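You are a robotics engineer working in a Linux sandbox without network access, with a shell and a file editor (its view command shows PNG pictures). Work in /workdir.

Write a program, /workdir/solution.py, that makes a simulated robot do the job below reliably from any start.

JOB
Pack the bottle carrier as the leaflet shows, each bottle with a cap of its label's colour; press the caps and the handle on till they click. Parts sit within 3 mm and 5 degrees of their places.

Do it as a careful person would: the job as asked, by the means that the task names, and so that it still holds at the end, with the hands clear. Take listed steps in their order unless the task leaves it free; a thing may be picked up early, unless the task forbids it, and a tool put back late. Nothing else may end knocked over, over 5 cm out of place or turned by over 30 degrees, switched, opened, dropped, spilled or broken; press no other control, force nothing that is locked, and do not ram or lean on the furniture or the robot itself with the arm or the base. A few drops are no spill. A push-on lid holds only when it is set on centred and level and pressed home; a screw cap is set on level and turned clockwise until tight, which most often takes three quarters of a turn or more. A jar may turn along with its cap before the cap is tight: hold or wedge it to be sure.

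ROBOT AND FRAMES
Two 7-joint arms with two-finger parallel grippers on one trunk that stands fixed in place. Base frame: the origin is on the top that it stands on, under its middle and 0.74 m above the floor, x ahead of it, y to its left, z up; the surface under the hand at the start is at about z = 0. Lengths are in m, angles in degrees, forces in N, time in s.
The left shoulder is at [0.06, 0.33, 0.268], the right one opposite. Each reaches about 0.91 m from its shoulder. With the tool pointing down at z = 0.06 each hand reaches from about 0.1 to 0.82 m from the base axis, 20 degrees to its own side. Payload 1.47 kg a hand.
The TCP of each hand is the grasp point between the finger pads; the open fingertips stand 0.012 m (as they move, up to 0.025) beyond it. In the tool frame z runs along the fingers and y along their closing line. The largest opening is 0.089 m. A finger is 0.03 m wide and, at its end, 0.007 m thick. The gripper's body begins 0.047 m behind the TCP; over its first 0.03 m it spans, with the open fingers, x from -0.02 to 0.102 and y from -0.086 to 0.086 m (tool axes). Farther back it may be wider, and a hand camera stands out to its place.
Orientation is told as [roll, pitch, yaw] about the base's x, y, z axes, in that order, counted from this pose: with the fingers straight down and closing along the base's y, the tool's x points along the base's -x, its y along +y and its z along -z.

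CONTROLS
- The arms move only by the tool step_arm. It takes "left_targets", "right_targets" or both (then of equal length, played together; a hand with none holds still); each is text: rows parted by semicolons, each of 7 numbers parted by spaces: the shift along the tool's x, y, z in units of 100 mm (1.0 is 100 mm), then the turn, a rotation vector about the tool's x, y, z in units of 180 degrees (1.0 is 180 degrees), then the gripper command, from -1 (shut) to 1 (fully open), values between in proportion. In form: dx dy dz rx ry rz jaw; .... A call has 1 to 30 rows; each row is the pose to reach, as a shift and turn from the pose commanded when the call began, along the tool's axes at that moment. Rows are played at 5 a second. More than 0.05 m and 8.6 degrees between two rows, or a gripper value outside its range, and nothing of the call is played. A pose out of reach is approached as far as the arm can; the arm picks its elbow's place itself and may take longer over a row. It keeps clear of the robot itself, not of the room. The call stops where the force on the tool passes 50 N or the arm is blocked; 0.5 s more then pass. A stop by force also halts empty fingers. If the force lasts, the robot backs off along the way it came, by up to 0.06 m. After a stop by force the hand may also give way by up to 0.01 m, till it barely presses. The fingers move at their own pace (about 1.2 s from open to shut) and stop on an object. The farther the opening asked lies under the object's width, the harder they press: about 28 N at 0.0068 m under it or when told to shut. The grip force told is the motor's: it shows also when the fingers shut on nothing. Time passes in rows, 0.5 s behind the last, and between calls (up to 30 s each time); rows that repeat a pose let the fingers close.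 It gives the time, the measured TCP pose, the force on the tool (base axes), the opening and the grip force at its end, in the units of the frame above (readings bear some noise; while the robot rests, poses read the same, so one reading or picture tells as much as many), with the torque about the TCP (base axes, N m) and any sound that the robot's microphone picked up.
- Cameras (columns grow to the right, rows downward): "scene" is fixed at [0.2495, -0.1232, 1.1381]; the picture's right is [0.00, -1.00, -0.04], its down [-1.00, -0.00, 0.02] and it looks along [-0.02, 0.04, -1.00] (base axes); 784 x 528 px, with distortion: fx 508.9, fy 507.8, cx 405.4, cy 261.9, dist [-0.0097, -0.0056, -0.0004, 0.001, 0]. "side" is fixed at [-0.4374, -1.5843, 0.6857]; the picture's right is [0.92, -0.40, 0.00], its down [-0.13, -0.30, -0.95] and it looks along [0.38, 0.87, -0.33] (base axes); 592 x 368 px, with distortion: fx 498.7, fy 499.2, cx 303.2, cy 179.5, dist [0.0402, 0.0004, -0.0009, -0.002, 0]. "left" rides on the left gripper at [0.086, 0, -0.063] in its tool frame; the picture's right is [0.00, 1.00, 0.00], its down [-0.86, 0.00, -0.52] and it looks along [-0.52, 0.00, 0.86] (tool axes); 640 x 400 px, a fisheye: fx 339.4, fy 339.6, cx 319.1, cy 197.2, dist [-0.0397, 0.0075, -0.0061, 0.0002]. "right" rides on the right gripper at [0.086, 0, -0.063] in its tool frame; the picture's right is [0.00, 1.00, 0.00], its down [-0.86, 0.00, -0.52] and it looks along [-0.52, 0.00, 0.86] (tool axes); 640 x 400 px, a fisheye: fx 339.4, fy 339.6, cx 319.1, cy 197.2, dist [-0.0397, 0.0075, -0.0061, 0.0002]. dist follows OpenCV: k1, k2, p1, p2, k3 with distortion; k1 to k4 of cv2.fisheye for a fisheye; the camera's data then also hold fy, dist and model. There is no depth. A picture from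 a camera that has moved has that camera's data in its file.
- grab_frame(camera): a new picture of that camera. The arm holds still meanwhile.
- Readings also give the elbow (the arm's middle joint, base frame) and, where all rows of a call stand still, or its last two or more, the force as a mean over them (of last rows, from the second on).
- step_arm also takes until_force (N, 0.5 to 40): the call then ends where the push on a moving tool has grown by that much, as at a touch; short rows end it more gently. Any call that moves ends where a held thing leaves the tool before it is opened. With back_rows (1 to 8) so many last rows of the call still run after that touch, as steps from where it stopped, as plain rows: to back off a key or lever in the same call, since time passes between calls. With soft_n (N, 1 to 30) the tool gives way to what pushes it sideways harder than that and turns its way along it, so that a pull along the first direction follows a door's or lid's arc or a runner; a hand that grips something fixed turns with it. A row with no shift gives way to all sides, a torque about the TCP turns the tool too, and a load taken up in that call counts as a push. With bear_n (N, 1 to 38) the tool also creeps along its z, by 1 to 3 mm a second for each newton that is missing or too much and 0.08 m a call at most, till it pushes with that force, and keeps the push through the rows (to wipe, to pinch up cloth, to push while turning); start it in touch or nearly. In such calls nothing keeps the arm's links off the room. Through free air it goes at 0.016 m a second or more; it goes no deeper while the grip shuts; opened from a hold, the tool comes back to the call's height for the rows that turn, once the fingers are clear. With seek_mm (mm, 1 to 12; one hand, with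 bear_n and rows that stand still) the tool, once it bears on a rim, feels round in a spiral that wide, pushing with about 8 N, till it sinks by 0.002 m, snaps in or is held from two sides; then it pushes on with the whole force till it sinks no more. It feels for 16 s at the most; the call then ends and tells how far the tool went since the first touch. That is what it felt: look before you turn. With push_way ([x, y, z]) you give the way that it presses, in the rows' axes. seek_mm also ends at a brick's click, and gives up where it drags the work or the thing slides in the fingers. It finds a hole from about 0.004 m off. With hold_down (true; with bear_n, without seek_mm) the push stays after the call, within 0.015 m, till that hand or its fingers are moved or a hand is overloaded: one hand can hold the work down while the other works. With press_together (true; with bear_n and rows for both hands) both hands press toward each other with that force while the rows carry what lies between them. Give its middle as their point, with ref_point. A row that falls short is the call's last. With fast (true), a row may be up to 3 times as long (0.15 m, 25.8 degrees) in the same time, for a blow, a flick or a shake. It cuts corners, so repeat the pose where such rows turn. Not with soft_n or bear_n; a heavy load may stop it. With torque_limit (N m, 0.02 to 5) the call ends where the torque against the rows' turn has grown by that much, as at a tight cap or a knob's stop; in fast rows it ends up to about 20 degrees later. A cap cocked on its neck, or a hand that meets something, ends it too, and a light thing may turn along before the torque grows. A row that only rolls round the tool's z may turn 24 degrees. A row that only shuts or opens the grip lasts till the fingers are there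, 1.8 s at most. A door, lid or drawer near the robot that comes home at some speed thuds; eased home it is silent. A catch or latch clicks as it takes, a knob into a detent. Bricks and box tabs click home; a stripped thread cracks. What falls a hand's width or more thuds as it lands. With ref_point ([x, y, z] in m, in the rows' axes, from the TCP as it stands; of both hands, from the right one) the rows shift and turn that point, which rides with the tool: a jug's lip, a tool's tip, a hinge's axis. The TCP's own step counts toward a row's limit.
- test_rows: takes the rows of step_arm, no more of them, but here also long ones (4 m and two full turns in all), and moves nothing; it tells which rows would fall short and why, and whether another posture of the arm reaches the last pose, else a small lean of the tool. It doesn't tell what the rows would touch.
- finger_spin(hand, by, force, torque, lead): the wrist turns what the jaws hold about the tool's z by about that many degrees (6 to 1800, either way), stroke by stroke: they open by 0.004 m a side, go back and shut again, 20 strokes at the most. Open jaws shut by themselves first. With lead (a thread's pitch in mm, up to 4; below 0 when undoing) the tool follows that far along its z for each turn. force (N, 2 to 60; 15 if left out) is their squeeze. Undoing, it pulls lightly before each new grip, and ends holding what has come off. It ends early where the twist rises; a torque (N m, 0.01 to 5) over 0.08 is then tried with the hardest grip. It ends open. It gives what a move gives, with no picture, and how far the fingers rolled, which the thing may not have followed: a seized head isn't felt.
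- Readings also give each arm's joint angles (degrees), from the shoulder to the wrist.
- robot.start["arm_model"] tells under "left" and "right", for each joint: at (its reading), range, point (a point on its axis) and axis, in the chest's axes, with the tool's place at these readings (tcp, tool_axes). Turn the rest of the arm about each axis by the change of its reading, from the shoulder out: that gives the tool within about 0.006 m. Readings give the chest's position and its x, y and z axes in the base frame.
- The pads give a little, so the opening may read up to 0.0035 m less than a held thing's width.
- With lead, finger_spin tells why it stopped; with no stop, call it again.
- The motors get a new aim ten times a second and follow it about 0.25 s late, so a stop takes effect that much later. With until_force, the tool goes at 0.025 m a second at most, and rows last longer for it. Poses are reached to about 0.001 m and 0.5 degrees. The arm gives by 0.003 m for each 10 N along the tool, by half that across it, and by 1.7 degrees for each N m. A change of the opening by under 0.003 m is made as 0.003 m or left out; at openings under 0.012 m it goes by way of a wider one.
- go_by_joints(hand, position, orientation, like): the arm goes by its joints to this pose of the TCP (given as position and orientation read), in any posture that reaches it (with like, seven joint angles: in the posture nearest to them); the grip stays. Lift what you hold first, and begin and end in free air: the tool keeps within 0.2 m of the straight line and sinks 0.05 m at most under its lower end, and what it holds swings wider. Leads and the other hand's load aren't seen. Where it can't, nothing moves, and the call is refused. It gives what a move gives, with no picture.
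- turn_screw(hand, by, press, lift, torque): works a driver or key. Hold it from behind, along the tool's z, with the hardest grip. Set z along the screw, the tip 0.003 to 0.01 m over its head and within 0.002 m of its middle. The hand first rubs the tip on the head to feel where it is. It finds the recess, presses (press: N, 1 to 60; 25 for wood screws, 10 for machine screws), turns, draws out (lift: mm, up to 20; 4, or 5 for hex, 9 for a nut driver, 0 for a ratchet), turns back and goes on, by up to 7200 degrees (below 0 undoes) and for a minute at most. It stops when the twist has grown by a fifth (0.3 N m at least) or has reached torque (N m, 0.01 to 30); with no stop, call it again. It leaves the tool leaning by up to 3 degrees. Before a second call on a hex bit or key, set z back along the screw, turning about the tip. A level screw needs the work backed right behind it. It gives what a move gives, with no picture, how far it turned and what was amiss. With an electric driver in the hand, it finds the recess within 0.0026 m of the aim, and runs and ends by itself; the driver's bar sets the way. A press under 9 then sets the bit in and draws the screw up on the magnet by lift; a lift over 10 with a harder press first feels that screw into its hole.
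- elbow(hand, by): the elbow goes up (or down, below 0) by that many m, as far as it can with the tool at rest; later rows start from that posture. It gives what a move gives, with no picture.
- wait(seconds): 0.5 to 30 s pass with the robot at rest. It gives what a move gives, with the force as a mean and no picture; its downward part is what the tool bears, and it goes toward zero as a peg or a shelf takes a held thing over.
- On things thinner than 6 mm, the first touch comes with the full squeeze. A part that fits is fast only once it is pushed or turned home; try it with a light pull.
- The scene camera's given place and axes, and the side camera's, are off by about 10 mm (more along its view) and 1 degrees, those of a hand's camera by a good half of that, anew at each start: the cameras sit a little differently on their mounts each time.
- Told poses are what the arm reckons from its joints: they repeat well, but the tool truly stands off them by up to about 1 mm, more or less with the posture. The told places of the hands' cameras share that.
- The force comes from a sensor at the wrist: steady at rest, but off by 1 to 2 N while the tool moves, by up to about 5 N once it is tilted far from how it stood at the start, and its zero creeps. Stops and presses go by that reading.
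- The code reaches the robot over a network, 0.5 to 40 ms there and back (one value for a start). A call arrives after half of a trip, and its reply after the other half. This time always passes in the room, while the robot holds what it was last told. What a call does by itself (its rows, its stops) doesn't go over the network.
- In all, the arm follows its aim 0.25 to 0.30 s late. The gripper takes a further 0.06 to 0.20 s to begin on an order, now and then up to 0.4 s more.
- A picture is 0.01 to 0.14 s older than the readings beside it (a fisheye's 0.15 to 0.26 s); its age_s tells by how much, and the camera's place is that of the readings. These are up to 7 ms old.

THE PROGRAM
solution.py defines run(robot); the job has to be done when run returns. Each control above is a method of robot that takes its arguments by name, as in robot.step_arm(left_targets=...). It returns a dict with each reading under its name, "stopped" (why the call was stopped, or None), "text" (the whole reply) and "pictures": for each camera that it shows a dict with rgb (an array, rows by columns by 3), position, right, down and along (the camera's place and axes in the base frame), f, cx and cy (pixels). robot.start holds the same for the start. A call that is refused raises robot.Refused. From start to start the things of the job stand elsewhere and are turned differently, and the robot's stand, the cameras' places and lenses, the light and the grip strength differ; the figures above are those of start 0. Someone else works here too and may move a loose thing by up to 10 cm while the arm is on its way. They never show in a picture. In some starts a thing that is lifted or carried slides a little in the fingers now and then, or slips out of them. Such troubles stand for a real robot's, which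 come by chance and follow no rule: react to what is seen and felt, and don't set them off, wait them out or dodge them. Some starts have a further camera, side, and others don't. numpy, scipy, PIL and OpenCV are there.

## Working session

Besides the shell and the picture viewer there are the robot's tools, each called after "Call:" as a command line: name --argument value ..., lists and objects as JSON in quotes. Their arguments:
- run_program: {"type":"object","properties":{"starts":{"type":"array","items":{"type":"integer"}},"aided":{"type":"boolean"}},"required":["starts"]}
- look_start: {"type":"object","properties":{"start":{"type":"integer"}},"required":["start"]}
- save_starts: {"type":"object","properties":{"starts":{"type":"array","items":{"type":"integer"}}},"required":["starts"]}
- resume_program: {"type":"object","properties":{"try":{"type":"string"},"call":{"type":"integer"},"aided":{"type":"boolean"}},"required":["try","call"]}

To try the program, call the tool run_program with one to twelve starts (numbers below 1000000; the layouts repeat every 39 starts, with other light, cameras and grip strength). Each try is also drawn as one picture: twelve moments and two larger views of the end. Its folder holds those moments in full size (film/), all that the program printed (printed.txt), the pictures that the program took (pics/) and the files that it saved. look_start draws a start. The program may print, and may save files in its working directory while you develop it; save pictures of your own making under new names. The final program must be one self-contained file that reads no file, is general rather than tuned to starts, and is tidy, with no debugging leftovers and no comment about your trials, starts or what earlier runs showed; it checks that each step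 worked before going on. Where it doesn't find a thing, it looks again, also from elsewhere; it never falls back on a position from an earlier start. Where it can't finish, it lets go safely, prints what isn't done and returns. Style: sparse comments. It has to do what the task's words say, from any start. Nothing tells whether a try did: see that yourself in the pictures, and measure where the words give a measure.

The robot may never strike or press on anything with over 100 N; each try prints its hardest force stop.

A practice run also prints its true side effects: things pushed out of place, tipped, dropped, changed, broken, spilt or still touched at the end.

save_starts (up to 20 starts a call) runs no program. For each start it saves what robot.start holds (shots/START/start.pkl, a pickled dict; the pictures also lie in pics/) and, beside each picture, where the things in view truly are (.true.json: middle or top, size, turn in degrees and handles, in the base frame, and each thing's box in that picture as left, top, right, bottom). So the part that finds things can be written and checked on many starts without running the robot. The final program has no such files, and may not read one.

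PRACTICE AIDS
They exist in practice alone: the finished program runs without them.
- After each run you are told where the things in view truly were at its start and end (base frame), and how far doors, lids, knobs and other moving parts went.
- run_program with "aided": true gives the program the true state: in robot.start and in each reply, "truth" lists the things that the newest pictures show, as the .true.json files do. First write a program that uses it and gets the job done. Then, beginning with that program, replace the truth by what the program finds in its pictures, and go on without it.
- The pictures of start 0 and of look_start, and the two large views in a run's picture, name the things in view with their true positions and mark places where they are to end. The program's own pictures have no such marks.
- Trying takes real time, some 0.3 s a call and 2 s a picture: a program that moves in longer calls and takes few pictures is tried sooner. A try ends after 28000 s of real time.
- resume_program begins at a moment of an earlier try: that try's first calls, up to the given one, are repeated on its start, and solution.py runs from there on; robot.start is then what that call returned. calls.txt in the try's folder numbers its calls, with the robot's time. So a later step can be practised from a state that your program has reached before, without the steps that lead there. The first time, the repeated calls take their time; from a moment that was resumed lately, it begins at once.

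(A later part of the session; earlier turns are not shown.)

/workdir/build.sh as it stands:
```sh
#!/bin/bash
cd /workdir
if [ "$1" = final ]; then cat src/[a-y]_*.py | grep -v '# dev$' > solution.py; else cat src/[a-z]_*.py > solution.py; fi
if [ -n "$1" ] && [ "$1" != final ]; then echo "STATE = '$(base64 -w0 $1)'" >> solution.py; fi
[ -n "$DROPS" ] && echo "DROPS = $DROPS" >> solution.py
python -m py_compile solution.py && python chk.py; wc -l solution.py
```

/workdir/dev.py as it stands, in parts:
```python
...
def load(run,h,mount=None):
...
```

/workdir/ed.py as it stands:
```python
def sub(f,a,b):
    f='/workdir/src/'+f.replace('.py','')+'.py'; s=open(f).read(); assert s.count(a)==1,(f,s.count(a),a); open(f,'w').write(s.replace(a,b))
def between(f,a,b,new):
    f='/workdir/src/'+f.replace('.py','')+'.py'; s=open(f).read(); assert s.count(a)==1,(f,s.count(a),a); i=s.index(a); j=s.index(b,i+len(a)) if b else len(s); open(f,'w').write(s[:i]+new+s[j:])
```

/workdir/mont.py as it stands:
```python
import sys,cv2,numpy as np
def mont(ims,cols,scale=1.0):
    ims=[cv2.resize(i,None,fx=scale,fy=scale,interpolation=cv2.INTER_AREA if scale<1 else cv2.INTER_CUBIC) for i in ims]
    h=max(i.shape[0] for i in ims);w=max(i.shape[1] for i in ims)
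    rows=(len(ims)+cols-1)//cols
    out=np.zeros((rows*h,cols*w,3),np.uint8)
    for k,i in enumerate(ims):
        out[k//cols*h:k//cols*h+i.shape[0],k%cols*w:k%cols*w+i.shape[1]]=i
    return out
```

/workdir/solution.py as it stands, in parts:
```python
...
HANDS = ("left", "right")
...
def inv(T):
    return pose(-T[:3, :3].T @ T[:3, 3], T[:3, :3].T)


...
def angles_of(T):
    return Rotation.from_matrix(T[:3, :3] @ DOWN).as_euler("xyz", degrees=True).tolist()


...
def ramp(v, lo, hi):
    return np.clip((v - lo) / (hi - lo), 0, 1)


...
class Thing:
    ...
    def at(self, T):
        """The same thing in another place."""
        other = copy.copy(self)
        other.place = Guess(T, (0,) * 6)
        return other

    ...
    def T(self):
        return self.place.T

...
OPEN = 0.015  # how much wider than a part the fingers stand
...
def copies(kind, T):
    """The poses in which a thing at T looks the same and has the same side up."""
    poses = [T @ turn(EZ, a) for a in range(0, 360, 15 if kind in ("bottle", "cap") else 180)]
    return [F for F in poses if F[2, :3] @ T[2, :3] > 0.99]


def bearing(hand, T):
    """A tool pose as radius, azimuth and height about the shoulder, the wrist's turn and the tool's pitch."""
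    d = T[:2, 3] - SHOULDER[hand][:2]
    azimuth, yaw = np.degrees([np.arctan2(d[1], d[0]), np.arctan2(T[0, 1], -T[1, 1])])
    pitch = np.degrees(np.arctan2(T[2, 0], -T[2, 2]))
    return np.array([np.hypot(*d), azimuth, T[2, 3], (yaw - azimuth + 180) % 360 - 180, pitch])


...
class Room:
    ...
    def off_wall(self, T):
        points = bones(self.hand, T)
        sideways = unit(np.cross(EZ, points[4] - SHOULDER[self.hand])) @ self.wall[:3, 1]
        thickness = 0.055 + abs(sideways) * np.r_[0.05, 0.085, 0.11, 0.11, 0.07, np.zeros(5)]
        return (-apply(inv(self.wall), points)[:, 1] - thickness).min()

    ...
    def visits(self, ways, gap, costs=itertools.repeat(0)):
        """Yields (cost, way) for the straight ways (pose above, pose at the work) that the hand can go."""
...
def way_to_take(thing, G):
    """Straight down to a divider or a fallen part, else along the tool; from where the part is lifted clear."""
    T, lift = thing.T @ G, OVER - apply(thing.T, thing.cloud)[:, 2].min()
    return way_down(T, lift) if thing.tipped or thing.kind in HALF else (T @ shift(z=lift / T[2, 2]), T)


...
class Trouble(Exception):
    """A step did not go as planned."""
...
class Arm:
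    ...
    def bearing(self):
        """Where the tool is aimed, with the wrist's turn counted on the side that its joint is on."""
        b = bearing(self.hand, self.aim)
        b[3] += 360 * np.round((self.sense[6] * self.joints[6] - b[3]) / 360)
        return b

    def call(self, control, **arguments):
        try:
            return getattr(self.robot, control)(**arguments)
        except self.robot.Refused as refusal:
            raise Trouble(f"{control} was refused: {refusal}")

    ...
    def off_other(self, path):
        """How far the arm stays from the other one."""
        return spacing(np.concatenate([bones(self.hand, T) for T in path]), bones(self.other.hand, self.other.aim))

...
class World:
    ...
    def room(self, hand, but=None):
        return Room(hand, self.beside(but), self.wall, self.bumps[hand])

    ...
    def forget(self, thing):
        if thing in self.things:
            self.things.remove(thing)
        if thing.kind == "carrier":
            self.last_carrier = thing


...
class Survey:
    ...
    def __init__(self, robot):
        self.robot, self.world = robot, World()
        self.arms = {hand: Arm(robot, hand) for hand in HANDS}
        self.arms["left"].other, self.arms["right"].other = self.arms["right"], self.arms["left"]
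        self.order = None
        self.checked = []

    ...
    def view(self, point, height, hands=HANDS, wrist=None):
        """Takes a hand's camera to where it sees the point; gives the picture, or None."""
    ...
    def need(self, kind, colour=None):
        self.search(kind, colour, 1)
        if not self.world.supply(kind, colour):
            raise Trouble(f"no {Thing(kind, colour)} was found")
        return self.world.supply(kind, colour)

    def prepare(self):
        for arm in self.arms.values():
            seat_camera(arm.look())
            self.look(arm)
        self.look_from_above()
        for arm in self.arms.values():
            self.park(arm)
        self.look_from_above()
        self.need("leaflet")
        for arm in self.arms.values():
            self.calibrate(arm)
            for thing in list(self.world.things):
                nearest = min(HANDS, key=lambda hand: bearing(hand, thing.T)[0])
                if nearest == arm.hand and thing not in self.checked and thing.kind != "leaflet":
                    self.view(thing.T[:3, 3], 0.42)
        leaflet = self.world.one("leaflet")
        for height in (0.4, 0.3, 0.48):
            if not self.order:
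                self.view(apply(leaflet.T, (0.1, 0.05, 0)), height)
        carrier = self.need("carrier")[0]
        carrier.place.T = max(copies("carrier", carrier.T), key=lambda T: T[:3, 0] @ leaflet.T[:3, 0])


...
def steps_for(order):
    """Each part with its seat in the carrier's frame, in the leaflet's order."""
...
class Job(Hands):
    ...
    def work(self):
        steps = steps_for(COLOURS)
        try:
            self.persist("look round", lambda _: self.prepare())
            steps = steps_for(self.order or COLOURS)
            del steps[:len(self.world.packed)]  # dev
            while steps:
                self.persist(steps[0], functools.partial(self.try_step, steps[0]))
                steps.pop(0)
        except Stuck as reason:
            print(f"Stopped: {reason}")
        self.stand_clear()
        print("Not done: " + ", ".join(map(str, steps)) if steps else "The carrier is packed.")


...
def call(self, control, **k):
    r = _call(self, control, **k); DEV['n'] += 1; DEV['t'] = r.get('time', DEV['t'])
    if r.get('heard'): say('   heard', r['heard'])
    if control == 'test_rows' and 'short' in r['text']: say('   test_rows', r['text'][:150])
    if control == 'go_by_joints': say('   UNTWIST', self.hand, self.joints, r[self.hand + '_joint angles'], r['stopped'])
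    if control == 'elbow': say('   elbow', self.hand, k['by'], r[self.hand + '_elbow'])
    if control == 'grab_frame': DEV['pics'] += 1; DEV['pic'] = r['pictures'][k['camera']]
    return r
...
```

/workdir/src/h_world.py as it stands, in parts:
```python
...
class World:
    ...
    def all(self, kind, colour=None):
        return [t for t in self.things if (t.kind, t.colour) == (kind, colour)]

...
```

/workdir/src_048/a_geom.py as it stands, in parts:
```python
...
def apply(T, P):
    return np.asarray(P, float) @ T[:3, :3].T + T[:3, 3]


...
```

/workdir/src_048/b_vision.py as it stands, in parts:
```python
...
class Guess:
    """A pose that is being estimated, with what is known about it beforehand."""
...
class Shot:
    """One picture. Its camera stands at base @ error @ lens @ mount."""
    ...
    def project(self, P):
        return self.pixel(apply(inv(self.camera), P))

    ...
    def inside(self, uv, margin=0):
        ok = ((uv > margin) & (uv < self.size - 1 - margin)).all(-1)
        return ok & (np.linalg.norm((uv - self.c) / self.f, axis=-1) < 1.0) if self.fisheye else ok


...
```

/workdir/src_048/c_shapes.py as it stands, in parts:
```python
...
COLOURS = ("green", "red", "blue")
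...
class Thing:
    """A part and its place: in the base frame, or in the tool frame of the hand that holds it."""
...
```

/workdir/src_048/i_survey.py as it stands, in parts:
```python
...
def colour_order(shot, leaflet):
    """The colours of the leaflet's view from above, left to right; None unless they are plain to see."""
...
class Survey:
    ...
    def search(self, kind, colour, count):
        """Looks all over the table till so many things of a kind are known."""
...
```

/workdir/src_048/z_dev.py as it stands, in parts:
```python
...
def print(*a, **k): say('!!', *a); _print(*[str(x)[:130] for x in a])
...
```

```bash
cd /workdir && cat src/c_shapes.py src/d_fit.py src/e_find.py
```

```text
# ---------------------------------------------------------------- the parts, each standing on z = 0

RIM, FLOOR, POST, PEG, PEG_X = 0.072, 0.008, 0.166, 0.178, 0.086
CELL_X, CELL_Y = 0.049, 0.0245
HALF = {"long": 0.0735, "short": 0.049}
HEIGHT = {"long": 0.06, "short": 0.06, "bottle": 0.125, "cap": 0.027, "handle": 0.016}
RACK = (("short", -0.04), ("short", 0.0), ("long", 0.04))
COLOURS = ("green", "red", "blue")


def both(v):
    return -v, v


def carrier_shape():
    parts = [Box(both(0.079), both(0.0545), (0, RIM), "wood", 0.0005)]
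    for s in (-1, 1):
        parts += [Box((s * 0.079, s * 0.093), both(0.013), (0, POST), "wood", 0.0015),
                  Rod(0.004, (POST, PEG), "wood", 0.0008, s * PEG_X)]
    return parts


def divider_shape(kind, y=0.0, z=0.0):
    half, across = HALF[kind], (y - 0.0025, y + 0.0025)
    low, high = (z, z + 0.03), (z + 0.03, z + 0.06)
    if kind == "long":
        spans = [(both(half), low), ((-half, -0.0275), high), (both(0.0215), high), ((0.0275, half), high)]
    else:
        spans = [(both(half), high), ((-half, -0.003), low), ((0.003, half), low)]
    return [Box(x, across, up, "wood", 0.0004) for x, up in spans]


def rack_shape(slots=()):
    parts = [Box(both(0.018), both(0.057), (0, FLOOR), "wood")]
    parts += [Box(both(0.018), (y - 0.011, y + 0.011), (FLOOR, 0.022), "wood") for _, y in RACK]
    return parts + [part for kind, y in slots for part in divider_shape(kind, y, FLOOR)]


def bottle_shape(colour, lying):
    """From above, a standing bottle shows its cork and a lying one its white band."""
    return [Rod(0.021, (0, 0.021), None, 0.001), Rod(0.021, (0.021, 0.048), "paper" if lying else None, 0.001),
            Rod(0.021, (0.048, 0.074), colour, 0.001),
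            Rod(0.019, (0.074, 0.081), colour, 0.002), Rod(0.015, (0.081, 0.092), None, 0.003),
            Ring(0.021, 0.021, colour, 1), Ring(0.021, 0.0485, colour, -1), Ring(0.017, 0.083, colour, 1),
            Rod(0.0095, (0.092, 0.125), None, 0.001), Ring(0.007, 0.125, None if lying else "wood")]


def leaflet_shape():
    """The sheet in its own plane: x to the reader's right, y up the page."""
    parts = [Box(both(0.21), (0, 0.3), (-0.003, 0), "paper")]
    for x, y, wide, high in [(0.107, 0.048, 0.047, 0.034), (-0.102, 0.045, 0.02, 0.025)] + [
            (x, y, 0.016, 0.011) for x in (-0.152, -0.051, 0.05, 0.15) for y in (0.127, 0.215)]:
        parts.append(Box((x - wide, x + wide), (y - high, y + high), (-0.001, 0.0002), "ink"))
    return parts


def tip(gap):
    """How far the fingertips stand beyond the grasp point."""
    return np.sqrt(0.055 ** 2 - (gap / 2 - 0.009) ** 2) - 0.0324


def finger_shape(gap):
    parts, end = [], tip(gap)
    for s in (-1, 1):
        for x, y, z, skin in ((0.0146, (0, 0.002), (-0.04, 0.0003), "black"),
                              (0.015, (0.002, 0.007), (-0.043, 0), "black"),
                              (0.0083, (0.006, 0.0132), (-0.043, -0.0102), "black"),
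                              (0.02, (0, 0.018), (-0.07, -0.029), None),
                              (0.012, (0, 0.05), (-0.07, -0.038), None)):
            parts.append(Box(both(x), s * (gap / 2 + np.array(y)), end + np.array(z), skin))
    return parts


@functools.lru_cache
def shape(kind, colour=None, lying=False):
    if kind in HALF:
        return divider_shape(kind)
    return {"carrier": carrier_shape, "rack": lambda: rack_shape(RACK), "leaflet": leaflet_shape,
            "bottle": lambda: bottle_shape(colour, lying),
            "cap": lambda: [Rod(0.012, (0, 0.027), colour, 0.0008)],
            "handle": lambda: [Box(both(0.1), both(0.012), (0, 0.016), "wood", 0.0003),
                               *(Hole(0.0042, x, 0.016, "wood") for x in both(PEG_X))]}[kind]()


LEAN, TIP = turn(EX, 60), turn(EY, 90)
Rest = collections.namedtuple("Rest", "T width low low_next")


@functools.lru_cache
def rests_of(kind):
    """The ways to rest on the table: standing, then each tipped a quarter turn about y from the one before.

    With each go its width along y, and how low the fingertips may be before and after it is tipped back."""
    rests = [Rest(LEAN if kind == "leaflet" else np.eye(4), 0, 0, 0)]
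    if kind == "cap":
        rests += [Rest(shift(-0.0135, 0, 0.012) @ TIP, 0.024, 0.002, 0.002),
                  Rest(shift(z=0.027) @ TIP @ TIP, 0.024, 0.002, 0.002)]
    if kind == "bottle":
        rests += [Rest(shift(-0.065, 0, 0.021) @ TIP, 0.019, 0.007, 0.104)]
    if kind in HALF:
        rests += [Rest(shift(-0.03, 0, HALF[kind]) @ TIP, 0.005, 2 * HALF[kind] - 0.035, 0.03),
                  Rest(shift(0, -0.03, 0.0025) @ TIP @ turn(EZ, 90) @ TIP, 0.06, 0.0008, 2 * HALF[kind] - 0.04)]
    return rests


@functools.lru_cache
def samples_of(parts):
    """Points and normals of the outer surface, by skin."""
    found = {}
    for part in parts:
        P, N = part.surface(max(0.009, np.sort(part.half)[1] / 3.5))
        bare = np.all([p.distance(P + 1e-4 * unit(N)) > 0 for p in parts], 0)
        if part.skin and not getattr(part, "border", 0) and not isinstance(part, Hole):
            found.setdefault(part.skin, []).append(np.stack([P, N])[:, bare])
    return {skin: np.concatenate(v, 1).astype(np.float32) for skin, v in found.items()}


class Thing:
    """A part and its place: in the base frame, or in the tool frame of the hand that holds it."""

    def __init__(self, kind, colour=None, T=np.eye(4), parts=None, hand=None):
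        self.kind, self.colour, self.hand, self.own_parts = kind, colour, hand, parts
        self.place = Guess(T, (0,) * 6)
        self.packed = []
        self.merit = 0.0

    @property
    def parts(self):
        return self.own_parts or shape(self.kind, self.colour, not self.hand and abs(self.T[2, 2]) < 0.3)

    @property
    def samples(self):
        return samples_of(tuple(self.parts))

    def cloud(self):
        P = np.concatenate([p.cloud(0.015 if p.half.max() > 0.12 else 0.006) for p in self.parts])
        return P[(np.abs(P[:, :2]) > (0.07, 0.046)).any(1)] if self.kind == "carrier" else P

    def at(self, T):
        """The same thing in another place."""
        other = copy.copy(self)
        other.place = Guess(T, (0,) * 6)
        return other

    def __str__(self):
        return f"{self.colour} {self.kind}" if self.colour else self.kind + " divider" * (self.kind in HALF)

    @property
    def T(self):
        return self.place.T

    @property
    def tipped(self):
        """By how many quarter turns it is off standing."""
        return int(np.argmax([rest.T[2, :3] @ self.T[2, :3] for rest in rests_of(self.kind)]))

    @property
    def middle(self):
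        return apply(self.T, self.cloud).mean(0)

    @property
    def contents(self):
        return [t.at(self.T @ t.T) for t in self.packed]

    def seen_from(self, shot):
        """Its pose in the frame of the picture's camera."""
        return inv(shot.lens @ shot.mount.T if self.hand else shot.camera) @ self.T

    def depth(self, shot, rays):
        back = inv(self.seen_from(shot))
        rays = rays @ back[:3, :3].T
        return np.min([p.depth(back[:3, 3], rays) for p in self.parts], 0)


# ---------------------------------------------------------------- fitting outlines to pictures

CHANNEL = {"wood": (1, -1, 0), "red": (1, -1, 0), "blue": (-0.6, -0.7, 1.3), "green": (-1.2, 2.4, -1.2),
           "paper": (0.5, -0.5, 0.5), "black": (-0.3, -0.3, -0.3)}
SLOPE = np.array([[1, 2, 3, 2, 0, -2, -3, -2, -1]], np.float32) / 16


def in_the_way(shot, others, X):
    """Which points of the camera's frame are hidden behind the hand or other things."""
    far = np.linalg.norm(X, axis=-1)
    rays, hidden = X / far[..., None], np.zeros(far.shape, bool)
    for other in others:
        hidden |= other.depth(shot, rays) < far - 0.002
    return hidden


def outline_of(shot, thing, others):
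    """The visible outline in the camera's frame: points, tangents, normals and their skins."""
    C = thing.seen_from(shot)
    eye = inv(C)[:3, 3]
    step = 3.0 * max(min(p.distance(eye) for p in thing.parts), 0.03) / shot.f[0]
    found, skins, marks = [], [], []
    for part in thing.parts:
        if part.skin not in CHANNEL:
            continue
        P, T, N = part.outline(eye, step)
        keep, mark = np.ones(len(P), bool), isinstance(part, Ring)
        beside = unit(P - eye + N * np.linalg.norm(P - eye, axis=1, keepdims=True) * 2.5 / shot.f[0])
        for other in thing.parts:
            keep &= other.depth(eye, beside) > (np.linalg.norm(P - eye, axis=1) - 0.002 if mark else 9)
        found.append(np.stack([apply(C, P), T @ C[:3, :3].T, N @ C[:3, :3].T])[:, keep])
        skins += [part.skin] * keep.sum()
        marks += [mark] * keep.sum()
    X, T, N = np.concatenate(found, 1)
    keep = shot.inside(shot.pixel(X), 5) & (X[:, 2] > 0.01)
    others = [o for o in others if o is not thing] + thing.contents
    for side in (-2.5, 2.5):
        beside = X + N * side * X[:, 2:] / shot.f[0]
        keep[keep] = ~in_the_way(shot, others, beside[keep])
    alike = [o for o in others if o.parts[0].skin and o.parts[0].skin == thing.parts[0].skin]
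    rim = keep & ~np.array(marks, bool)
    keep[rim] = ~in_the_way(shot, alike, 99 * beside[rim])
    return X[keep], T[keep], N[keep], np.array(skins, str)[keep]


def edges_of(shot, thing, others, reach):
    """For each outline point: its place, its normal in the picture, and the edge found along that."""
    X, T, N, skins = outline_of(shot, thing, others)
    uv = shot.pixel(X)
    along = unit(shot.pixel(X + 1e-4 * T) - uv)
    out = along[:, ::-1] * (1, -1)
    out *= np.sign(((shot.pixel(X + 1e-4 * N) - uv) * out).sum(1))[:, None]
    k = np.arange(-reach - 3, reach + 3.1, 0.5)
    line = uv[:, None] + k[:, None] * out[:, None]
    colour = sum(sample(shot.image, line + a * along[:, None]) for a in (-1, 0, 1)) / 3
    drop = np.zeros(line.shape[:2], np.float32)
    for skin in set(skins):
        rows = skins == skin
        slope = cv2.filter2D(colour[rows] @ np.float32(CHANNEL[skin]), -1, SLOPE)
        like = sample(shot.looks[skin], line[rows])
        drop[rows] = slope * (0.3 + 0.7 * np.roll(like, 4, 1)) * (1 - 0.7 * np.roll(like, -5, 1))
    i, j = np.arange(len(X)), (drop[:, 6:-6] * (1 - 0.4 * (k[6:-6] / reach) ** 2)).argmax(1) + 6
    a, b, c = drop[i, j - 1], drop[i, j], drop[i, j + 1]
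    offset = k[j] + 0.25 * np.clip((a - c) / np.minimum(a - 2 * b + c, -1e-6), -2, 2)
    light = np.where(skins == "black", 1, np.clip(colour[i, j - 4].max(-1), 0.25, 1))
    return X, out, uv + offset[:, None] * out, ramp(b / light, 0.025, 0.09)


def fit(views, free, reaches=(8, 4, 2.5)):
    """Adjusts the free guesses till outlines lie on edges. A view is (shot, thing, what may hide it).

    Returns for each view the share of the outline that lies on an edge, and the outline's length in points."""
    at = {id(g): slice(6 * i, 6 * i + 6) for i, g in enumerate(free)}
    for reach in reaches:
        found = []
        for shot, thing, others in views:
            X, out, edge, trust = edges_of(shot, thing, others, reach)
            found.append((apply(inv(thing.seen_from(shot)), X), out, edge, trust))
        for scale in np.array([0.6, 0.4, 0.25, 0.2]) * reach:
            H, slope, shares = np.zeros((6 * len(free),) * 2), np.zeros(6 * len(free)), []
            for g in free:
                H[at[id(g)], at[id(g)]] = g.info
                slope[at[id(g)]] = g.info @ to_vec(inv(g.prior) @ g.T)
            for (shot, thing, _), (P, out, edge, trust) in zip(views, found):
                C = thing.seen_from(shot)
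                X = apply(C, P)
                uv = shot.pixel(X)
                miss = ((uv - edge) * out).sum(1)
                pull = np.stack([((shot.pixel(X + 1e-5 * e) - uv) * out).sum(1) for e in np.eye(3)], 1) / 1e-5
                pull = np.c_[pull, np.cross(X, pull)]
                links = [(thing.place, twist(C)), (shot.mount, -np.eye(6))]
                if not thing.hand:
                    links.append((shot.error, -twist(inv(shot.lens @ shot.mount.T))))
                J = np.zeros((len(X), len(slope)))
                for g, link in links:
                    if id(g) in at:
                        J[:, at[id(g)]] = pull @ link
                weight = trust / (1 + (miss / scale) ** 2) ** 2 / max(1.0, scale) ** 2
                H += J.T @ (J * weight[:, None])
                slope += J.T @ (miss * weight)
                near = np.abs(miss) < np.maximum(1.2, 0.0004 * shot.f[0] / np.linalg.norm(X, axis=1))
                shares.append(((trust * near).sum() / max(len(X), 1), len(X)))
            move = np.linalg.solve(H, -slope)
            for g in free:
                g.T = g.T @ from_vec(move[at[id(g)]])
    spread = np.linalg.inv(H)
    for g in free:
        g.cover = spread[at[id(g)], at[id(g)]]
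    return shares


def end_line(shot, divider, x):
    """Points of the camera's frame, that far beyond the corner of a divider's near end that stands out in the picture."""
    C, half = divider.seen_from(shot), HALF[divider.kind]
    return apply(C, np.outer(half + x, EX) + EZ * HEIGHT[divider.kind] * (inv(C)[0, 3] < half))


def sight_end(shot, divider, others):
    """The camera and the divider's near end, in the frame that the divider is told in; None unless it shows clearly."""
    X = end_line(shot, divider, np.arange(-0.025, 0.03, 0.0001))
    uv = shot.pixel(X + np.outer((-0.001, 0, 0.001), divider.seen_from(shot)[:3, 1])[:, None])
    colour = sample(shot.image, uv).mean(0) + 0.05
    tone = np.log(colour[:, 0] / colour[:, 1])
    level = np.convolve(tone, np.ones(20) / 20, "valid")
    inner, outer = level[:-40], level[40:]
    k = (np.minimum(inner, 0.4) - 2 * np.abs(outer)).argmax()
    if inner[k] < 0.2 or abs(outer[k]) > 0.12 or in_the_way(shot, others, 9 * X[k + 10:k + 50]).any():
        return None
    end = X[k + (tone[k:k + 60] > (inner[k] + outer[k]) / 2).sum()]
    return apply(divider.T @ inv(divider.seen_from(shot)), [0 * EZ, end])


def by_end(divider, sighting):
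    """The divider's pose, moved lengthwise so that its near end lies on the line of sight."""
    if sighting is None:
        return divider.T
    (eye, end), half = apply(inv(divider.T), sighting), HALF[divider.kind]
    z = HEIGHT[divider.kind] * (eye[0] < half)
    return divider.T @ shift(eye[0] + (end - eye)[0] * (z - eye[2]) / (end - eye)[2] - half)


def fingers_in(shot):
    return Thing("fingers", parts=finger_shape(shot.gap), hand=shot.hand)


# ---------------------------------------------------------------- finding things

SEARCH = {  # kind: grid in m, turn that brings it back to itself, step of turn, height of its colour
    "leaflet": (0.025, 360, 10, 0.0), "carrier": (0.014, 180, 12, 0.04), "rack": (0.01, 360, 12, 0.04),
    "handle": (0.008, 180, 6, 0.012), "bottle": (0.005, 0, 0, 0.068), "cap": (0.005, 0, 0, 0.017),
    "long": (0.008, 180, 10, 0.03), "short": (0.008, 180, 10, 0.03)}
AGAINST = {"wood": {"table": 1}, "green": {"table": 0.4}, "red": {"table": 1}, "blue": {"table": 1},
           "paper": {"table": 1, "wood": 1}, "ink": {"table": 1, "paper": 0.5}, "black": {"table": 1}}


def evidence_of(shot, skin):
    return shot.looks[skin] - sum(k * shot.looks[other] for other, k in AGAINST[skin].items())


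def agreement(shot, thing, poses):
    """For each pose, how well the picture has the thing's colours there: from -1 to 1."""
    C, scores = (inv(shot.camera) @ poses).astype(np.float32), []
    for skin, (P, N) in thing.samples.items():
        evidence, parts = evidence_of(shot, skin), []
        for chunk in np.array_split(C, 1 + len(C) * len(P) // 300000):
            back = chunk[:, :3, :3].transpose(0, 2, 1)
            X = P @ back + chunk[:, None, :3, 3]
            weight = np.maximum(-((N @ back) * unit(X)).sum(-1), 0)
            uv = shot.pixel(X)
            value = sample(evidence, uv) * (shot.inside(uv) & (X[..., 2] > 0))
            parts.append((weight * value).sum(1) / (weight.sum(1) + 1e-12))
        scores.append(np.concatenate(parts))
    return np.mean(scores, 0)


def sight_of(shot, thing, others):
    """The share of a thing that should be in plain view; of that, how much shows bare table and how much its colours."""
    C, rows, match = thing.seen_from(shot), [], []
    for skin, (P, N) in thing.samples.items():
        X = apply(C, P)
        area, uv = np.maximum(-(N @ C[:3, :3].T * unit(X)).sum(1), 0), shot.pixel(X)
        seen = shot.inside(uv) & (X[:, 2] > 0) & (area > 0)
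        seen[seen] = ~in_the_way(shot, [o for o in others if o is not thing], X[seen])
        bare = seen.copy()
        bare[seen] = ~in_the_way(shot, thing.contents, X[seen])
        rows.append((area.sum(), area[seen].sum(), area[bare].sum(), area[bare] @ sample(shot.looks["table"], uv[bare])))
        if bare.any():
            match.append(area[bare] @ sample(evidence_of(shot, skin), uv[bare]) / area[bare].sum())
    whole, seen, bare, table = np.sum(rows, 0) + 1e-12
    return seen / whole, table / bare, np.mean(match) if match else 0.0


def on_table(spots, rest):
    """Poses for rows of x, y and yaw."""
    T = np.tile(np.eye(4), (len(spots), 1, 1))
    c, s = np.cos(np.radians(spots[:, 2])), np.sin(np.radians(spots[:, 2]))
    T[:, 0, 0], T[:, 0, 1], T[:, 1, 0], T[:, 1, 1], T[:, :2, 3] = c, -s, s, c, spots[:, :2]
    return T @ rest


def best_spots(shot, thing, seeds, count):
    """The poses near the seeds, resting as the thing does, that suit the picture best; each with its agreement."""
    (grid, period, step, _), rest = SEARCH[thing.kind], thing.T
    if abs(rest[2, 2]) < 0.1:
        period, step = 360, step or 15
    cells = np.unique(np.round(seeds[:, :2] / grid), axis=0) * grid
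    if not len(cells):
        return []
    yaws = np.arange(0, period, step) if period else np.zeros(1)
    spots = np.c_[np.repeat(cells, len(yaws), 0), np.tile(yaws, len(cells))]
    score, picked = agreement(shot, thing, on_table(spots, rest)), []
    while len(picked) < count and score.max() > 0.15:
        picked.append(spots[score.argmax()])
        turned = np.abs((spots[:, 2] - picked[-1][2] + period / 2) % max(period, 1) - period / 2)
        score[(np.linalg.norm(spots[:, :2] - picked[-1][:2], axis=1) < 4 * grid) & (turned <= 3 * step)] = -1
    if not picked:
        return []
    spots, around = np.array(picked), np.array(list(itertools.product((0, -1, 1), repeat=3)))
    for size in (0.6, 0.4, 0.3, 0.15):
        trial = spots[:, None] + around * (grid, grid, step) * size
        score = agreement(shot, thing, on_table(trial.reshape(-1, 3), rest)).reshape(len(spots), -1)
        spots = trial[np.arange(len(spots)), score.argmax(1)]
    return sorted(zip(score.max(1), on_table(spots, rest)), key=lambda found: -found[0])


@functools.lru_cache(4)
def table_in(shot):
    """A test for whether spots lie on the part of the table that the picture shows."""
    top = cv2.morphologyEx((shot.looks["table"] > 0.7).astype(np.uint8), cv2.MORPH_OPEN, np.ones((7, 7)))
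    v, u = np.nonzero(top[::4, ::4])
    P = shot.on_plane(4.0 * np.c_[u, v], 0.0)[:, :2]
    P = P[np.hypot(*P.T) < 1.3]
    if len(P) < 20:
        return lambda Q: np.zeros(len(Q), bool)
    hull = cv2.convexHull(np.float32(P))[:, 0]
    out = unit(np.roll(hull, -1, 0) - hull)[:, ::-1] * (1, -1)
    return lambda Q: (Q[:, :2] @ out.T < (hull * out).sum(1)).all(1) & (np.hypot(Q[:, 0], Q[:, 1]) < 1.1)


def resting(thing, side=0.01, degrees=5.0, up=0.0, lean=0.0):
    """Lets a fit move a thing over the table, and no more than is given off it."""
    thing.place.expect((side, side, up, lean, lean, degrees), pose(R=thing.T[:3, :3].T))
    return thing.place


def open_end_up(shot, cap):
    """A cap's inside is much darker than the table round it; its closed end is not."""
    middle = apply(cap.T, (0, 0, HEIGHT["cap"] / 2)) * (1, 1, 0)
    top, table = (np.median(sample(shot.image, shot.project(middle + P)).max(1))
                  for P in (0.004 * circle(8) + HEIGHT["cap"] * EZ, 0.03 * circle(16)))
    return top < table * {"green": 0.6, "red": 1.0, "blue": 0.9}[cap.colour]


def notches_show(shot, divider):
    """Whether there is less wood where a divider should have its notches than in its other half."""
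    notches = np.array([(x, 0, z) for x in (both(CELL_Y) if divider.kind == "long" else [0]) for z in (0.01, 0.015, 0.02)])
    upper, lower = (sample(shot.image, shot.project(apply(divider.T, notches * (1, 1, s) + 0.03 * EZ))).mean(0) @ CHANNEL["wood"]
                    for s in (1, -1))
    return (upper < lower) == (divider.kind == "long")


def settle(shot, thing, others):
    """Fits a thing that rests on the table; gives its merit, how well the picture bears it out, from 0 to 1."""
    size = shot.f[0] * SEARCH[thing.kind][0] / np.linalg.norm(thing.seen_from(shot)[:3, 3])
    reaches = (int(np.clip(size, 5, 14)), 4, 2)
    share, length = fit([(shot, thing, others)], [resting(thing)], reaches)[0]
    seen, _, match = sight_of(shot, thing, others)
    plain = share > 0.3 and length > 12 and seen > (0.3 if length > 90 and not thing.colour else 0.6)
    thing.merit = share * match * plain
    if thing.kind == "cap" and thing.tipped != 1 and open_end_up(shot, thing) != (thing.tipped == 2):
        thing.merit /= 2
    if thing.kind in HALF and thing.tipped == 2 and not notches_show(shot, thing):
        thing.merit /= 2
    return thing.merit


def overlaps(thing, others):
    P = apply(thing.T, np.r_[thing.cloud[::3], [part.mid for part in thing.parts]])
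    return any(clearance(o.parts, o.T, P) < -0.004 for o in others if not o.hand)


def clearance(parts, T, cloud):
    """How far these solids, at the pose T, stay from the points."""
    P = apply(inv(T), cloud)
    lo, hi = np.min([p.mid - p.half for p in parts], 0), np.max([p.mid + p.half for p in parts], 0)
    P = P[((P > lo - 0.03) & (P < hi + 0.03)).all(1)]
    return min(p.distance(P).min() for p in parts) if len(P) else 0.03


def seeds_for(shot, model, height, others, near):
    """Spots on the table where the model's colour shows and no known thing accounts for it."""
    v, u = np.nonzero(shot.looks["table" if model.kind == "leaflet" else model.colour or "wood"][::2, ::2] > 0.6)
    uv = 2.0 * np.c_[u, v]
    seeds = shot.on_plane(uv[shot.inside(uv, 25 if model.kind == "cap" else 0)], height)
    seeds = seeds[np.unique(np.round(seeds[:, :2] / SEARCH[model.kind][0] * 2), axis=0, return_index=True)[1]]
    seeds = seeds[table_in(shot)(seeds) & (np.linalg.norm(seeds - near[0], axis=1) < near[1])]
    seeds = seeds[~in_the_way(shot, others, 9 * apply(inv(shot.camera), seeds))]
    return (seeds[:, None] + 0.014 * np.r_[circle(6), [0 * EZ]]).reshape(-1, 3) if model.kind == "bottle" else seeds


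def from_above(shot, P):
    """Whether the camera looks steeply enough at these points to tell what stands there from what lies."""
    return unit(shot.camera[:3, 3] - P)[..., 2] > 0.75


def find(shot, model, others, near, most=1, fallen=False, least=0.27):
    """Things like the model in a picture, within near (a point and a distance); others are known things."""
    tried, found = [], []
    for k, rest in enumerate(rests_of(model.kind)[:None if fallen else 1]):
        if model.kind in HALF and k == 1:  # no divider lands on its end
            continue
        height = apply(rest.T, model.cloud)[:, 2].mean() if k else SEARCH[model.kind][3]
        seeds = seeds_for(shot, model, height, others, near)
        seeds = seeds[from_above(shot, seeds)] if k else seeds
        for score, T in best_spots(shot, model.at(rest.T), seeds, 3 + 2 * most):
            thing = model.at(T)
            if score > 0.25 and not overlaps(thing, others):
                beside = [t for t in tried if t.merit > 0.4 and not overlaps(thing, [t])]
                if settle(shot, thing, others + beside) > least and table_in(shot)(thing.T[None, :3, 3])[0]:
                    tried.append(thing)
    for thing in sorted(tried, key=lambda t: -t.merit):
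        if len(found) < most and not overlaps(thing, found):
            found.append(thing)
    return found
```

```bash
cd /workdir && grep -h "\] prepare" runs/0[3-5]*/log.txt | awk '{print $5,$6,$7}' | sed 's/None.*/None/' | sort | uniq -c; grep -l "prepare None" runs/0[3-5]*/log.txt; cat chk.py; cat dev.py | head -40
```

```text
     50 ('green', 'red', 'blue')
     26 None
runs/031_start19/log.txt
runs/031_start20/log.txt
runs/031_start21/log.txt
runs/031_start22/log.txt
runs/031_start23/log.txt
runs/031_start24/log.txt
runs/031_start25/log.txt
runs/031_start26/log.txt
runs/032_start22/log.txt
runs/033_start20/log.txt
runs/033_start24/log.txt
runs/033_start25/log.txt
runs/033_start26/log.txt
runs/037_start20/log.txt
runs/037_start26/log.txt
runs/037_start27/log.txt
runs/037_start28/log.txt
runs/038_start29/log.txt
runs/038_start30/log.txt
runs/038_start31/log.txt
runs/038_start32/log.txt
runs/038_start34/log.txt
runs/038_start35/log.txt
runs/038_start36/log.txt
runs/038_start37/log.txt
runs/038_start38/log.txt
import symtable,builtins,sys,ast
src=open('solution.py').read(); top=symtable.symtable(src,'s','exec')
known={s.get_name() for s in top.get_symbols() if s.is_assigned() or s.is_imported() or s.is_namespace()}|set(dir(builtins))|{'__class__','__classdict__'}
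used=set()
def walk(t):
    for s in t.get_symbols():
        if s.is_referenced() and s.is_global():
            used.add(s.get_name())
            if s.get_name() not in known: print('UNDEFINED',s.get_name(),'in',t.get_name())
        if t.get_type()=='function' and s.is_local() and not s.is_referenced() and not s.is_parameter() and s.get_name()[0] not in '_.' and not any(s.get_name() in str(getattr(c,'get_frees',tuple)()) for c in t.get_children()): print('unused',s.get_name(),'in',t.get_name())
    for c in t.get_children(): walk(c)
walk(top)
tree=ast.parse(src)
attrs={n.attr for n in ast.walk(tree) if isinstance(n,ast.Attribute) and isinstance(n.ctx,ast.Store)}|{n.name for n in ast.walk(tree) if isinstance(n,ast.FunctionDef)}
for n in ast.walk(tree):
    if isinstance(n,ast.Attribute) and isinstance(n.value,ast.Name) and n.value.id in('self','arm','world','room') and n.attr not in attrs: print('ATTR?',n.value.id,n.attr,n.lineno)
if len(sys.argv)>1:
    loads={n.attr for n in ast.walk(tree) if isinstance(n,ast.Attribute) and isinstance(n.ctx,ast.Load)}|{n.id for n in ast.walk(tree) if isinstance(n,ast.Name) and isinstance(n.ctx,ast.Load)}
    print('never used:',sorted((attrs|known-set(dir(builtins)))-loads))
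import glob,pickle,sys,time
exec(''.join(open(f).read() for f in sorted(glob.glob('/workdir/src/[a-y]_*.py'))))
from mont import mont
def load(run,h,mount=None):
    L=pickle.load(open(glob.glob(f'/workdir/runs/{run}*/log.pkl')[0],'rb'));out=[];last=None;cmd=None
    mount=mount or Guess(np.eye(4),(0.006,)*3+(0.6,)*3)
    for n,k,r in L:
        if n=='grab_frame':
            if h in r['pictures']:
                s=Shot(r['pictures'][h],mount,h if h in HANDS else None,read_pose(last,h) if h in HANDS else None,last.get(h+'_finger_gap',0));s.rgb=r['pictures'][h]['rgb'].astype(np.float32);s.read=last;s.cmd=cmd;out.append(s)
        else:
            last=r
            if 'cmd' in r: cmd=pose(*r['cmd'])
    return out
def bgr(s,sc=1,gamma=0.75):
    im=(255*(s.rgb[...,::-1]/255)**gamma).astype(np.uint8)
    return cv2.resize(im,None,fx=sc,fy=sc,interpolation=cv2.INTER_CUBIC) if sc!=1 else im.copy()
def dots(im,uv,sc,col):
    for u in uv:
        if np.all(abs(u)<5000): cv2.circle(im,tuple(np.round(((u+0.5)*sc-0.5)*16).astype(int)),12,col,-1,cv2.LINE_AA,4)
np.set_printoptions(suppress=True,precision=2,linewidth=200)
def rect(s,O,A,B,ar,br,res=0.00025,step=0.01,gamma=0.7):
    a=np.arange(ar[0],ar[1],res);b=np.arange(br[1],br[0],-res)
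    P=np.array(O)+a[None,:,None]*np.array(A)+b[:,None,None]*np.array(B)
    uv=s.project(P).astype(np.float32)
    im=cv2.remap(bgr(s,1,gamma),uv[...,0],uv[...,1],cv2.INTER_CUBIC)
    if not step: return im
    ov=im.copy()
    for v in np.arange(np.ceil(ar[0]/step),ar[1]/step)*step:
        x=int(round((v-ar[0])/res));cv2.line(ov,(x,0),(x,im.shape[0]),(255,255,0),1);cv2.putText(im,'%d'%round(v*1e3),(x+1,10),0,0.35,(0,255,255))
    for v in np.arange(np.ceil(br[0]/step),br[1]/step)*step:
        y=int(round((br[1]-v)/res));cv2.line(ov,(0,y),(im.shape[1],y),(255,255,0),1);cv2.putText(im,'%d'%round(v*1e3),(0,y-1),0,0.35,(0,255,255))
    return cv2.addWeighted(im,0.75,ov,0.25,0)

import json
def start_shot(k,cam):
    st=pickle.load(open(f'/workdir/shots/{k}/start.pkl','rb'));hand=cam if cam in HANDS else None
    s=Shot(st['pictures'][cam],Guess(np.eye(4),(0.004,)*3+(0.5,)*3 if hand else (0.01,0.01,0.015,1,1,1)),hand,read_pose(st,cam) if hand else None,st.get(cam+'_finger_gap',0))
    s.rgb=st['pictures'][cam]['rgb'].astype(np.float32);s.st=st
    s.truth={}
```

```bash
cd /workdir && sed -n '/^def rundir/,$p' dev.py | head -30
```

```text
def rundir(run):
    a=str(run).split('.'); return glob.glob(f'/workdir/runs/{int(a[0]):03d}_'+(f'start{a[1]}' if len(a)>1 else '*'))[0]
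```

```bash
cd /workdir && cat sh.py | head -20; cat > t72.py <<'E'
from dev import *
import re,os
from multiprocessing import Pool
def one(d):
    log=open(d+'/log.txt').read(); m=re.search(r'p(\d+)\] prepare',log)
    if not m: return d,'-'
    out=''
    for n in range(1,int(m.group(1))+1):
        f=f'{d}/s{n:03d}.pkl'
        if not os.path.exists(f): continue
        r=pickle.load(open(f,'rb')); L=[T for k,c,T in r['things'] if k=='leaflet']
        if not L: continue
        pic=dict(r['pic'],rgb=cv2.imdecode(r['png'],1)[...,::-1])
        s=Shot(pic,Guess(r['mount'],(0,)*6),r['hand'],r['tool'],r['gap']); lf=Thing('leaflet',T=L[0])
        o=colour_order(s,lf); ins=s.inside(s.project(apply(lf.T,[(0.06,0.05,0),(0.15,0.05,0)]))).all()
        out+=('+' if o==COLOURS else 'X') if o else ('o' if ins else '.')
    return os.path.basename(d),out
if __name__=='__main__':
    for r in Pool(2).imap(one,sorted(glob.glob('runs/046*')+glob.glob('runs/048*')+glob.glob('runs/052*'))): print(*r)
E
OMP_NUM_THREADS=1 python t72.py
```

```text
from dev import *
a=sys.argv; ns=[int(x) for x in a[2:] if x.isdigit()]
show(a[1],ns,sc=2 if len(ns)==1 else 1.5 if len(ns)<=2 else 1,cols=1 if len(ns)<=2 else 2,draw='raw' not in a)
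046_start51 +..++..+.
046_start52 ++++...o..+o
046_start53 ++o.....++
046_start54 +++..+..+o
046_start55 +++..+.++.
046_start56 ++.o++++..
046_start57 +++.+++.++o+
046_start58 +++..+..+o
046_start59 oo++....++
046_start60 ++o..+..++
046_start72 +++.++...
046_start88 oo+.+++.+
048_start111 oo+.++...
048_start127 ++oo+.++...
048_start51 +..++oo+..++oo+..++oo+..++oo+..++oo+..++oo+..++oo+..++oo+..+.+..
048_start61 oo+..+..++
048_start62 +++..+o..+o
048_start63 +++..+..++
048_start64 ++++.+..+o
048_start65 oo++..+.+o
048_start66 +++..+..+o
048_start67 ++++....++
048_start68 +++..+..++
048_start92 ++o..+..++
052_start166 +++o+.+++..
052_start69 ++++....+o
052_start70 +++..+.++o
052_start71 +++..+..++
052_start73 +++..+..++
052_start74 ++++....+o
052_start75 +++..+..++
052_start76 o+..+.+o
052_start77 +++.+o.++..
052_start78 ++++.+...++
052_start79 ++.+.....+o
052_start90 +++..++oo+.....+.
```

```bash
cd /workdir && cat > e.py <<'E'
from ed import *
sub('i_survey','''        leaflet = self.world.one("leaflet")
        for height in (0.4, 0.3, 0.48):
            if not self.order:
                self.view(apply(leaflet.T, (0.1, 0.05, 0)), height)
        carrier = self.need("carrier")[0]
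''','''        leaflet = self.read_leaflet()
        carrier = self.need("carrier")[0]
''')
sub('i_survey','''    def prepare(self):
''','''    def read_leaflet(self):
        for hand, height in itertools.product(HANDS, (0.4, 0.3, 0.48)):
            if not self.order:
                self.view(apply(self.world.one("leaflet").T, (0.1, 0.05, 0)), height, [hand])
        if not self.order:
            self.world.forget(self.world.one("leaflet"))
            raise Trouble("the leaflet could not be read")
        return self.world.one("leaflet")

    def prepare(self):
''')
sub('k_job','steps = steps_for(self.order or COLOURS)','steps = steps_for(self.order)')
sub('k_job','''        except Stuck as reason:
''','''        except Exception as reason:  # whatever ends the job, the hands still have to let go safely
''')
sub('h_world','''        if thing in self.things:
            self.things.remove(thing)
        if thing.kind == "carrier":
            self.last_carrier = thing''','''        if thing in self.things:
            self.things.remove(thing)
            if thing.kind == "carrier":
                self.last_carrier = thing''')
sub('h_world','''        self.packed = []
        self.slots''','''        self.packed = []
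        self.last_carrier = None
        self.slots''')
sub('e_find','# no divider lands on its end','# too thin to land on its end')
sub('i_survey','''        self.order = None
''','''        self.order = self.overview = None
''')
E
python e.py; ./build.sh final | tail -3; python chk.py all; grep -nE "note\(|say\(|# dev|DEV|pickle|open\(" solution.py; grep -n "#" solution.py | grep -v "# ------" | cut -c1-190; awk '{ if (length($0) > 130) n++ } END {print n, "lines >130"}' solution.py
```

```text
unused wanted in make_room
unused wide in slot_in
2178 solution.py
unused U in surface
unused across in divider_shape
unused lean in route
unused uv in colour_order
unused on_top in free_spots
unused cloud in free_spots
unused rest in set_down
unused wanted in make_room
unused wide in slot_in
never used: ['__class__', '__classdict__', '__str__', 'cover', 'run']
682:SEARCH = {  # kind: grid in m, turn that brings it back to itself, step of turn, height of its colour
844:        if model.kind in HALF and k == 1:  # too thin to land on its end
865:OVER = 0.2  # what is carried passes this high
866:APART = 0.17  # between the middles of the two arms
868:OPEN = 0.015  # how much wider than a part the fingers stand
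869:Grip = collections.namedtuple("Grip", "along low width")  # low: how far down a part the fingertips go
872:# The tool's pose in the frame of the part: G when it is held, and approach before the fingers close and turn it into line.
1051:           (0.3, 0.54), (0.2, 0.6))  # greatest radius and least height of a swing round the shoulder
1115:            if np.linalg.norm(v[3:] - last[3:]) > np.pi:  # past half a turn, keep turning the same way
1187:        self.reply = self.call("wait", seconds=0.5)  # a picture is older than its readings
1271:            except Trouble:  # with a load there may be no way; the arm then works on as it is
1295:        self.upset = False  # whether anything has fallen
1367:        if (plain and not (found and sure)) or (not found and match < 0.7):  # long edges also fit where a thing is off along them
1447:IDLE = ((0.4, 0.36, 0), (0.3, 0.57, 0), (0.2, 0.6, -25))  # radius, height and pitch of an idle hand
1619:          (0, 0, 4), (0, 0, -4), (0, 0, 9), (0, 0, -9))  # ahead, up and swing of a part in the fingers
1620:LET_GO = {"long": 0.036, "short": 0.005}  # how far above its seat a divider is released
1656:            if abs(G[0, 3]) > 0.07:  # held by its very end, a part cannot be aimed well
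1764:        loose = 0.05 if load.kind == "cap" else 1  # a cap is too small to show its distance, and too light to swing
1858:         "handle": PEG - HANDLE_SEAT}  # how far above its seat a part first meets the carrier
1860:FAR_TRIES = 0.001 * np.array([(1.3, 0)] + 4 * [(0, 1), (0, -1), (-1, 0), (2.5, 0)])  # a step along, a place across
1878:    unsure = None  # the arm that has yet to press the last part home
1879:    fallen = None  # a part that has yet to be found again, where it left the fingers
2012:        held = shift(y=(arm.aim - arm.pose)[:3, 3] @ seat[:3, 1]) @ held  # the arm stands a little off its aim
2015:            if misses and ahead > 0:  # the corner may push the carrier round
2171:        except Exception as reason:  # whatever ends the job, the hands still have to let go safely
3 lines >130
```

```bash
cd /workdir && cat > e.py <<'E'
from ed import *
sub('d_fit','''    spread = np.linalg.inv(H)
    for g in free:
        g.cover = spread[at[id(g)], at[id(g)]]
''','')
sub('h_world','''        if (plain and not (found and sure)) or (not found and match < 0.7):  # long edges also fit where a thing is off along them
''','''        # long edges also fit where a thing is off along them
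        if (plain and not (found and sure)) or (not found and match < 0.7):
''')
E
python e.py; ./build.sh final | tail -1; awk '{ if (length($0) > 130) print NR": "$0 }' solution.py; OMP_NUM_THREADS=1 timeout 300 python mock.py 3 17; cp solution.py final_a.py; md5sum solution.py
```

```text
2176 solution.py
1261:             return abs(azimuth - self.bearing[1]) / 200 + ramp(room.off_wall(T), 0.15, -0.05) + ramp(self.off_other([T]), 0.3, 0.1)
1267:                 self.reply = self.call("go_by_joints", hand=self.hand, position=T[:3, 3].tolist(), orientation=angles_of(T), like=like)
1663:             found = room(hand, thing).visits([way_to_take(thing.at(F), hold.approach) for F in copies(kind, thing.T)], hold.width + OPEN)
 3 ok rows 2475 wall 0.049 apart 0.27 37s r30 l0 l0 l0 l0 l0 l0 l0 l-10 l0 l-20 l0 l0 l0 l0 l0
17 ok rows 2364 wall 0.031 apart 0.19 49s r30 r0 r0 r0 r-20 r0 r10 r0 r30 r0 r10 r0 r0 r0 r0 r0
20759022aa038d4e80ba969cda2c3077  solution.py
```

```bash
cd /workdir && cat > e.py <<'E'
from ed import *
sub('g_arm','''            return abs(azimuth - self.bearing[1]) / 200 + ramp(room.off_wall(T), 0.15, -0.05) + ramp(self.off_other([T]), 0.3, 0.1)
''','''            tight = ramp(room.off_wall(T), 0.15, -0.05) + ramp(self.off_other([T]), 0.3, 0.1)
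            return tight + abs(azimuth - self.bearing[1]) / 200
''')
sub('g_arm','''                self.reply = self.call("go_by_joints", hand=self.hand, position=T[:3, 3].tolist(), orientation=angles_of(T), like=like)
''','''                self.reply = self.call("go_by_joints", hand=self.hand, position=T[:3, 3].tolist(),
                                       orientation=angles_of(T), like=like)
''')
sub('j_hands','''            found = room(hand, thing).visits([way_to_take(thing.at(F), hold.approach) for F in copies(kind, thing.T)], hold.width + OPEN)
''','''            sides = [way_to_take(thing.at(F), hold.approach) for F in copies(kind, thing.T)]
            found = room(hand, thing).visits(sides, hold.width + OPEN)
''')
E
python e.py; ./build.sh final | grep -v ^unused; cp solution.py final_a.py; md5sum solution.py; tail -60 solution.py
```

```text
2179 solution.py
666bc5d56181084de84cfabc33061bf1  solution.py
            arm.back_out()

    def try_step(self, step, attempt):
        """Carries a step on from wherever it stands."""
        world = self.world
        if attempt:
            self.recover(step)
        for arm in self.arms.values():
            if arm.load and (arm.load.was or str(arm.load) != str(step) or attempt % 3 == 0):
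                arm.failures += 1.5
                self.set_down(arm)
        if step not in world.packed:
            if self.fallen:
                part, self.fallen = self.fallen, None
                self.view(part.T[:3, 3] * (1, 1, 0), 0.4)
                self.search(part.kind, part.colour, world.due[part.kind, part.colour])
            self.pack(step, attempt)
        if self.unsure and not self.press_home(self.unsure, step):
            world.packed.remove(step)
            world.leave(step)
            self.fallen = step.at(world.one("carrier").T @ step.T)
            raise Trouble("it is not in its seat")
        self.unsure = self.fallen = None

    def persist(self, name, action):
        """Repeats an action, which is told the number of the attempt, till it goes through."""
        for attempt in range(9):
            try:
                return action(attempt)
            except Trouble as trouble:
                print(f"{name}: {trouble}")
                if isinstance(trouble, Blocked):
                    self.world.note_bump(trouble)
        raise Stuck(f"the {name} failed too often")

    def stand_clear(self):
        """Sets down whatever is still held, failing a free spot right where it is, and takes both arms aside."""
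        for action, arm in itertools.product((Arm.back_out, self.set_down, self.lay_down, self.park), self.arms.values()):
            try:
                if arm.load or action in (Arm.back_out, self.park):
                    action(arm)
            except Trouble as trouble:
                print(trouble)

    def work(self):
        steps = steps_for(COLOURS)
        try:
            self.persist("look round", lambda _: self.prepare())
            steps = steps_for(self.order)
            while steps:
                self.persist(steps[0], functools.partial(self.try_step, steps[0]))
                steps.pop(0)
        except Exception as reason:  # whatever ends the job, the hands still have to let go safely
            print(f"Stopped: {reason}")
        self.stand_clear()
        print("Not done: " + ", ".join(map(str, steps)) if steps else "The carrier is packed.")


def run(robot):
    Job(robot).work()
```

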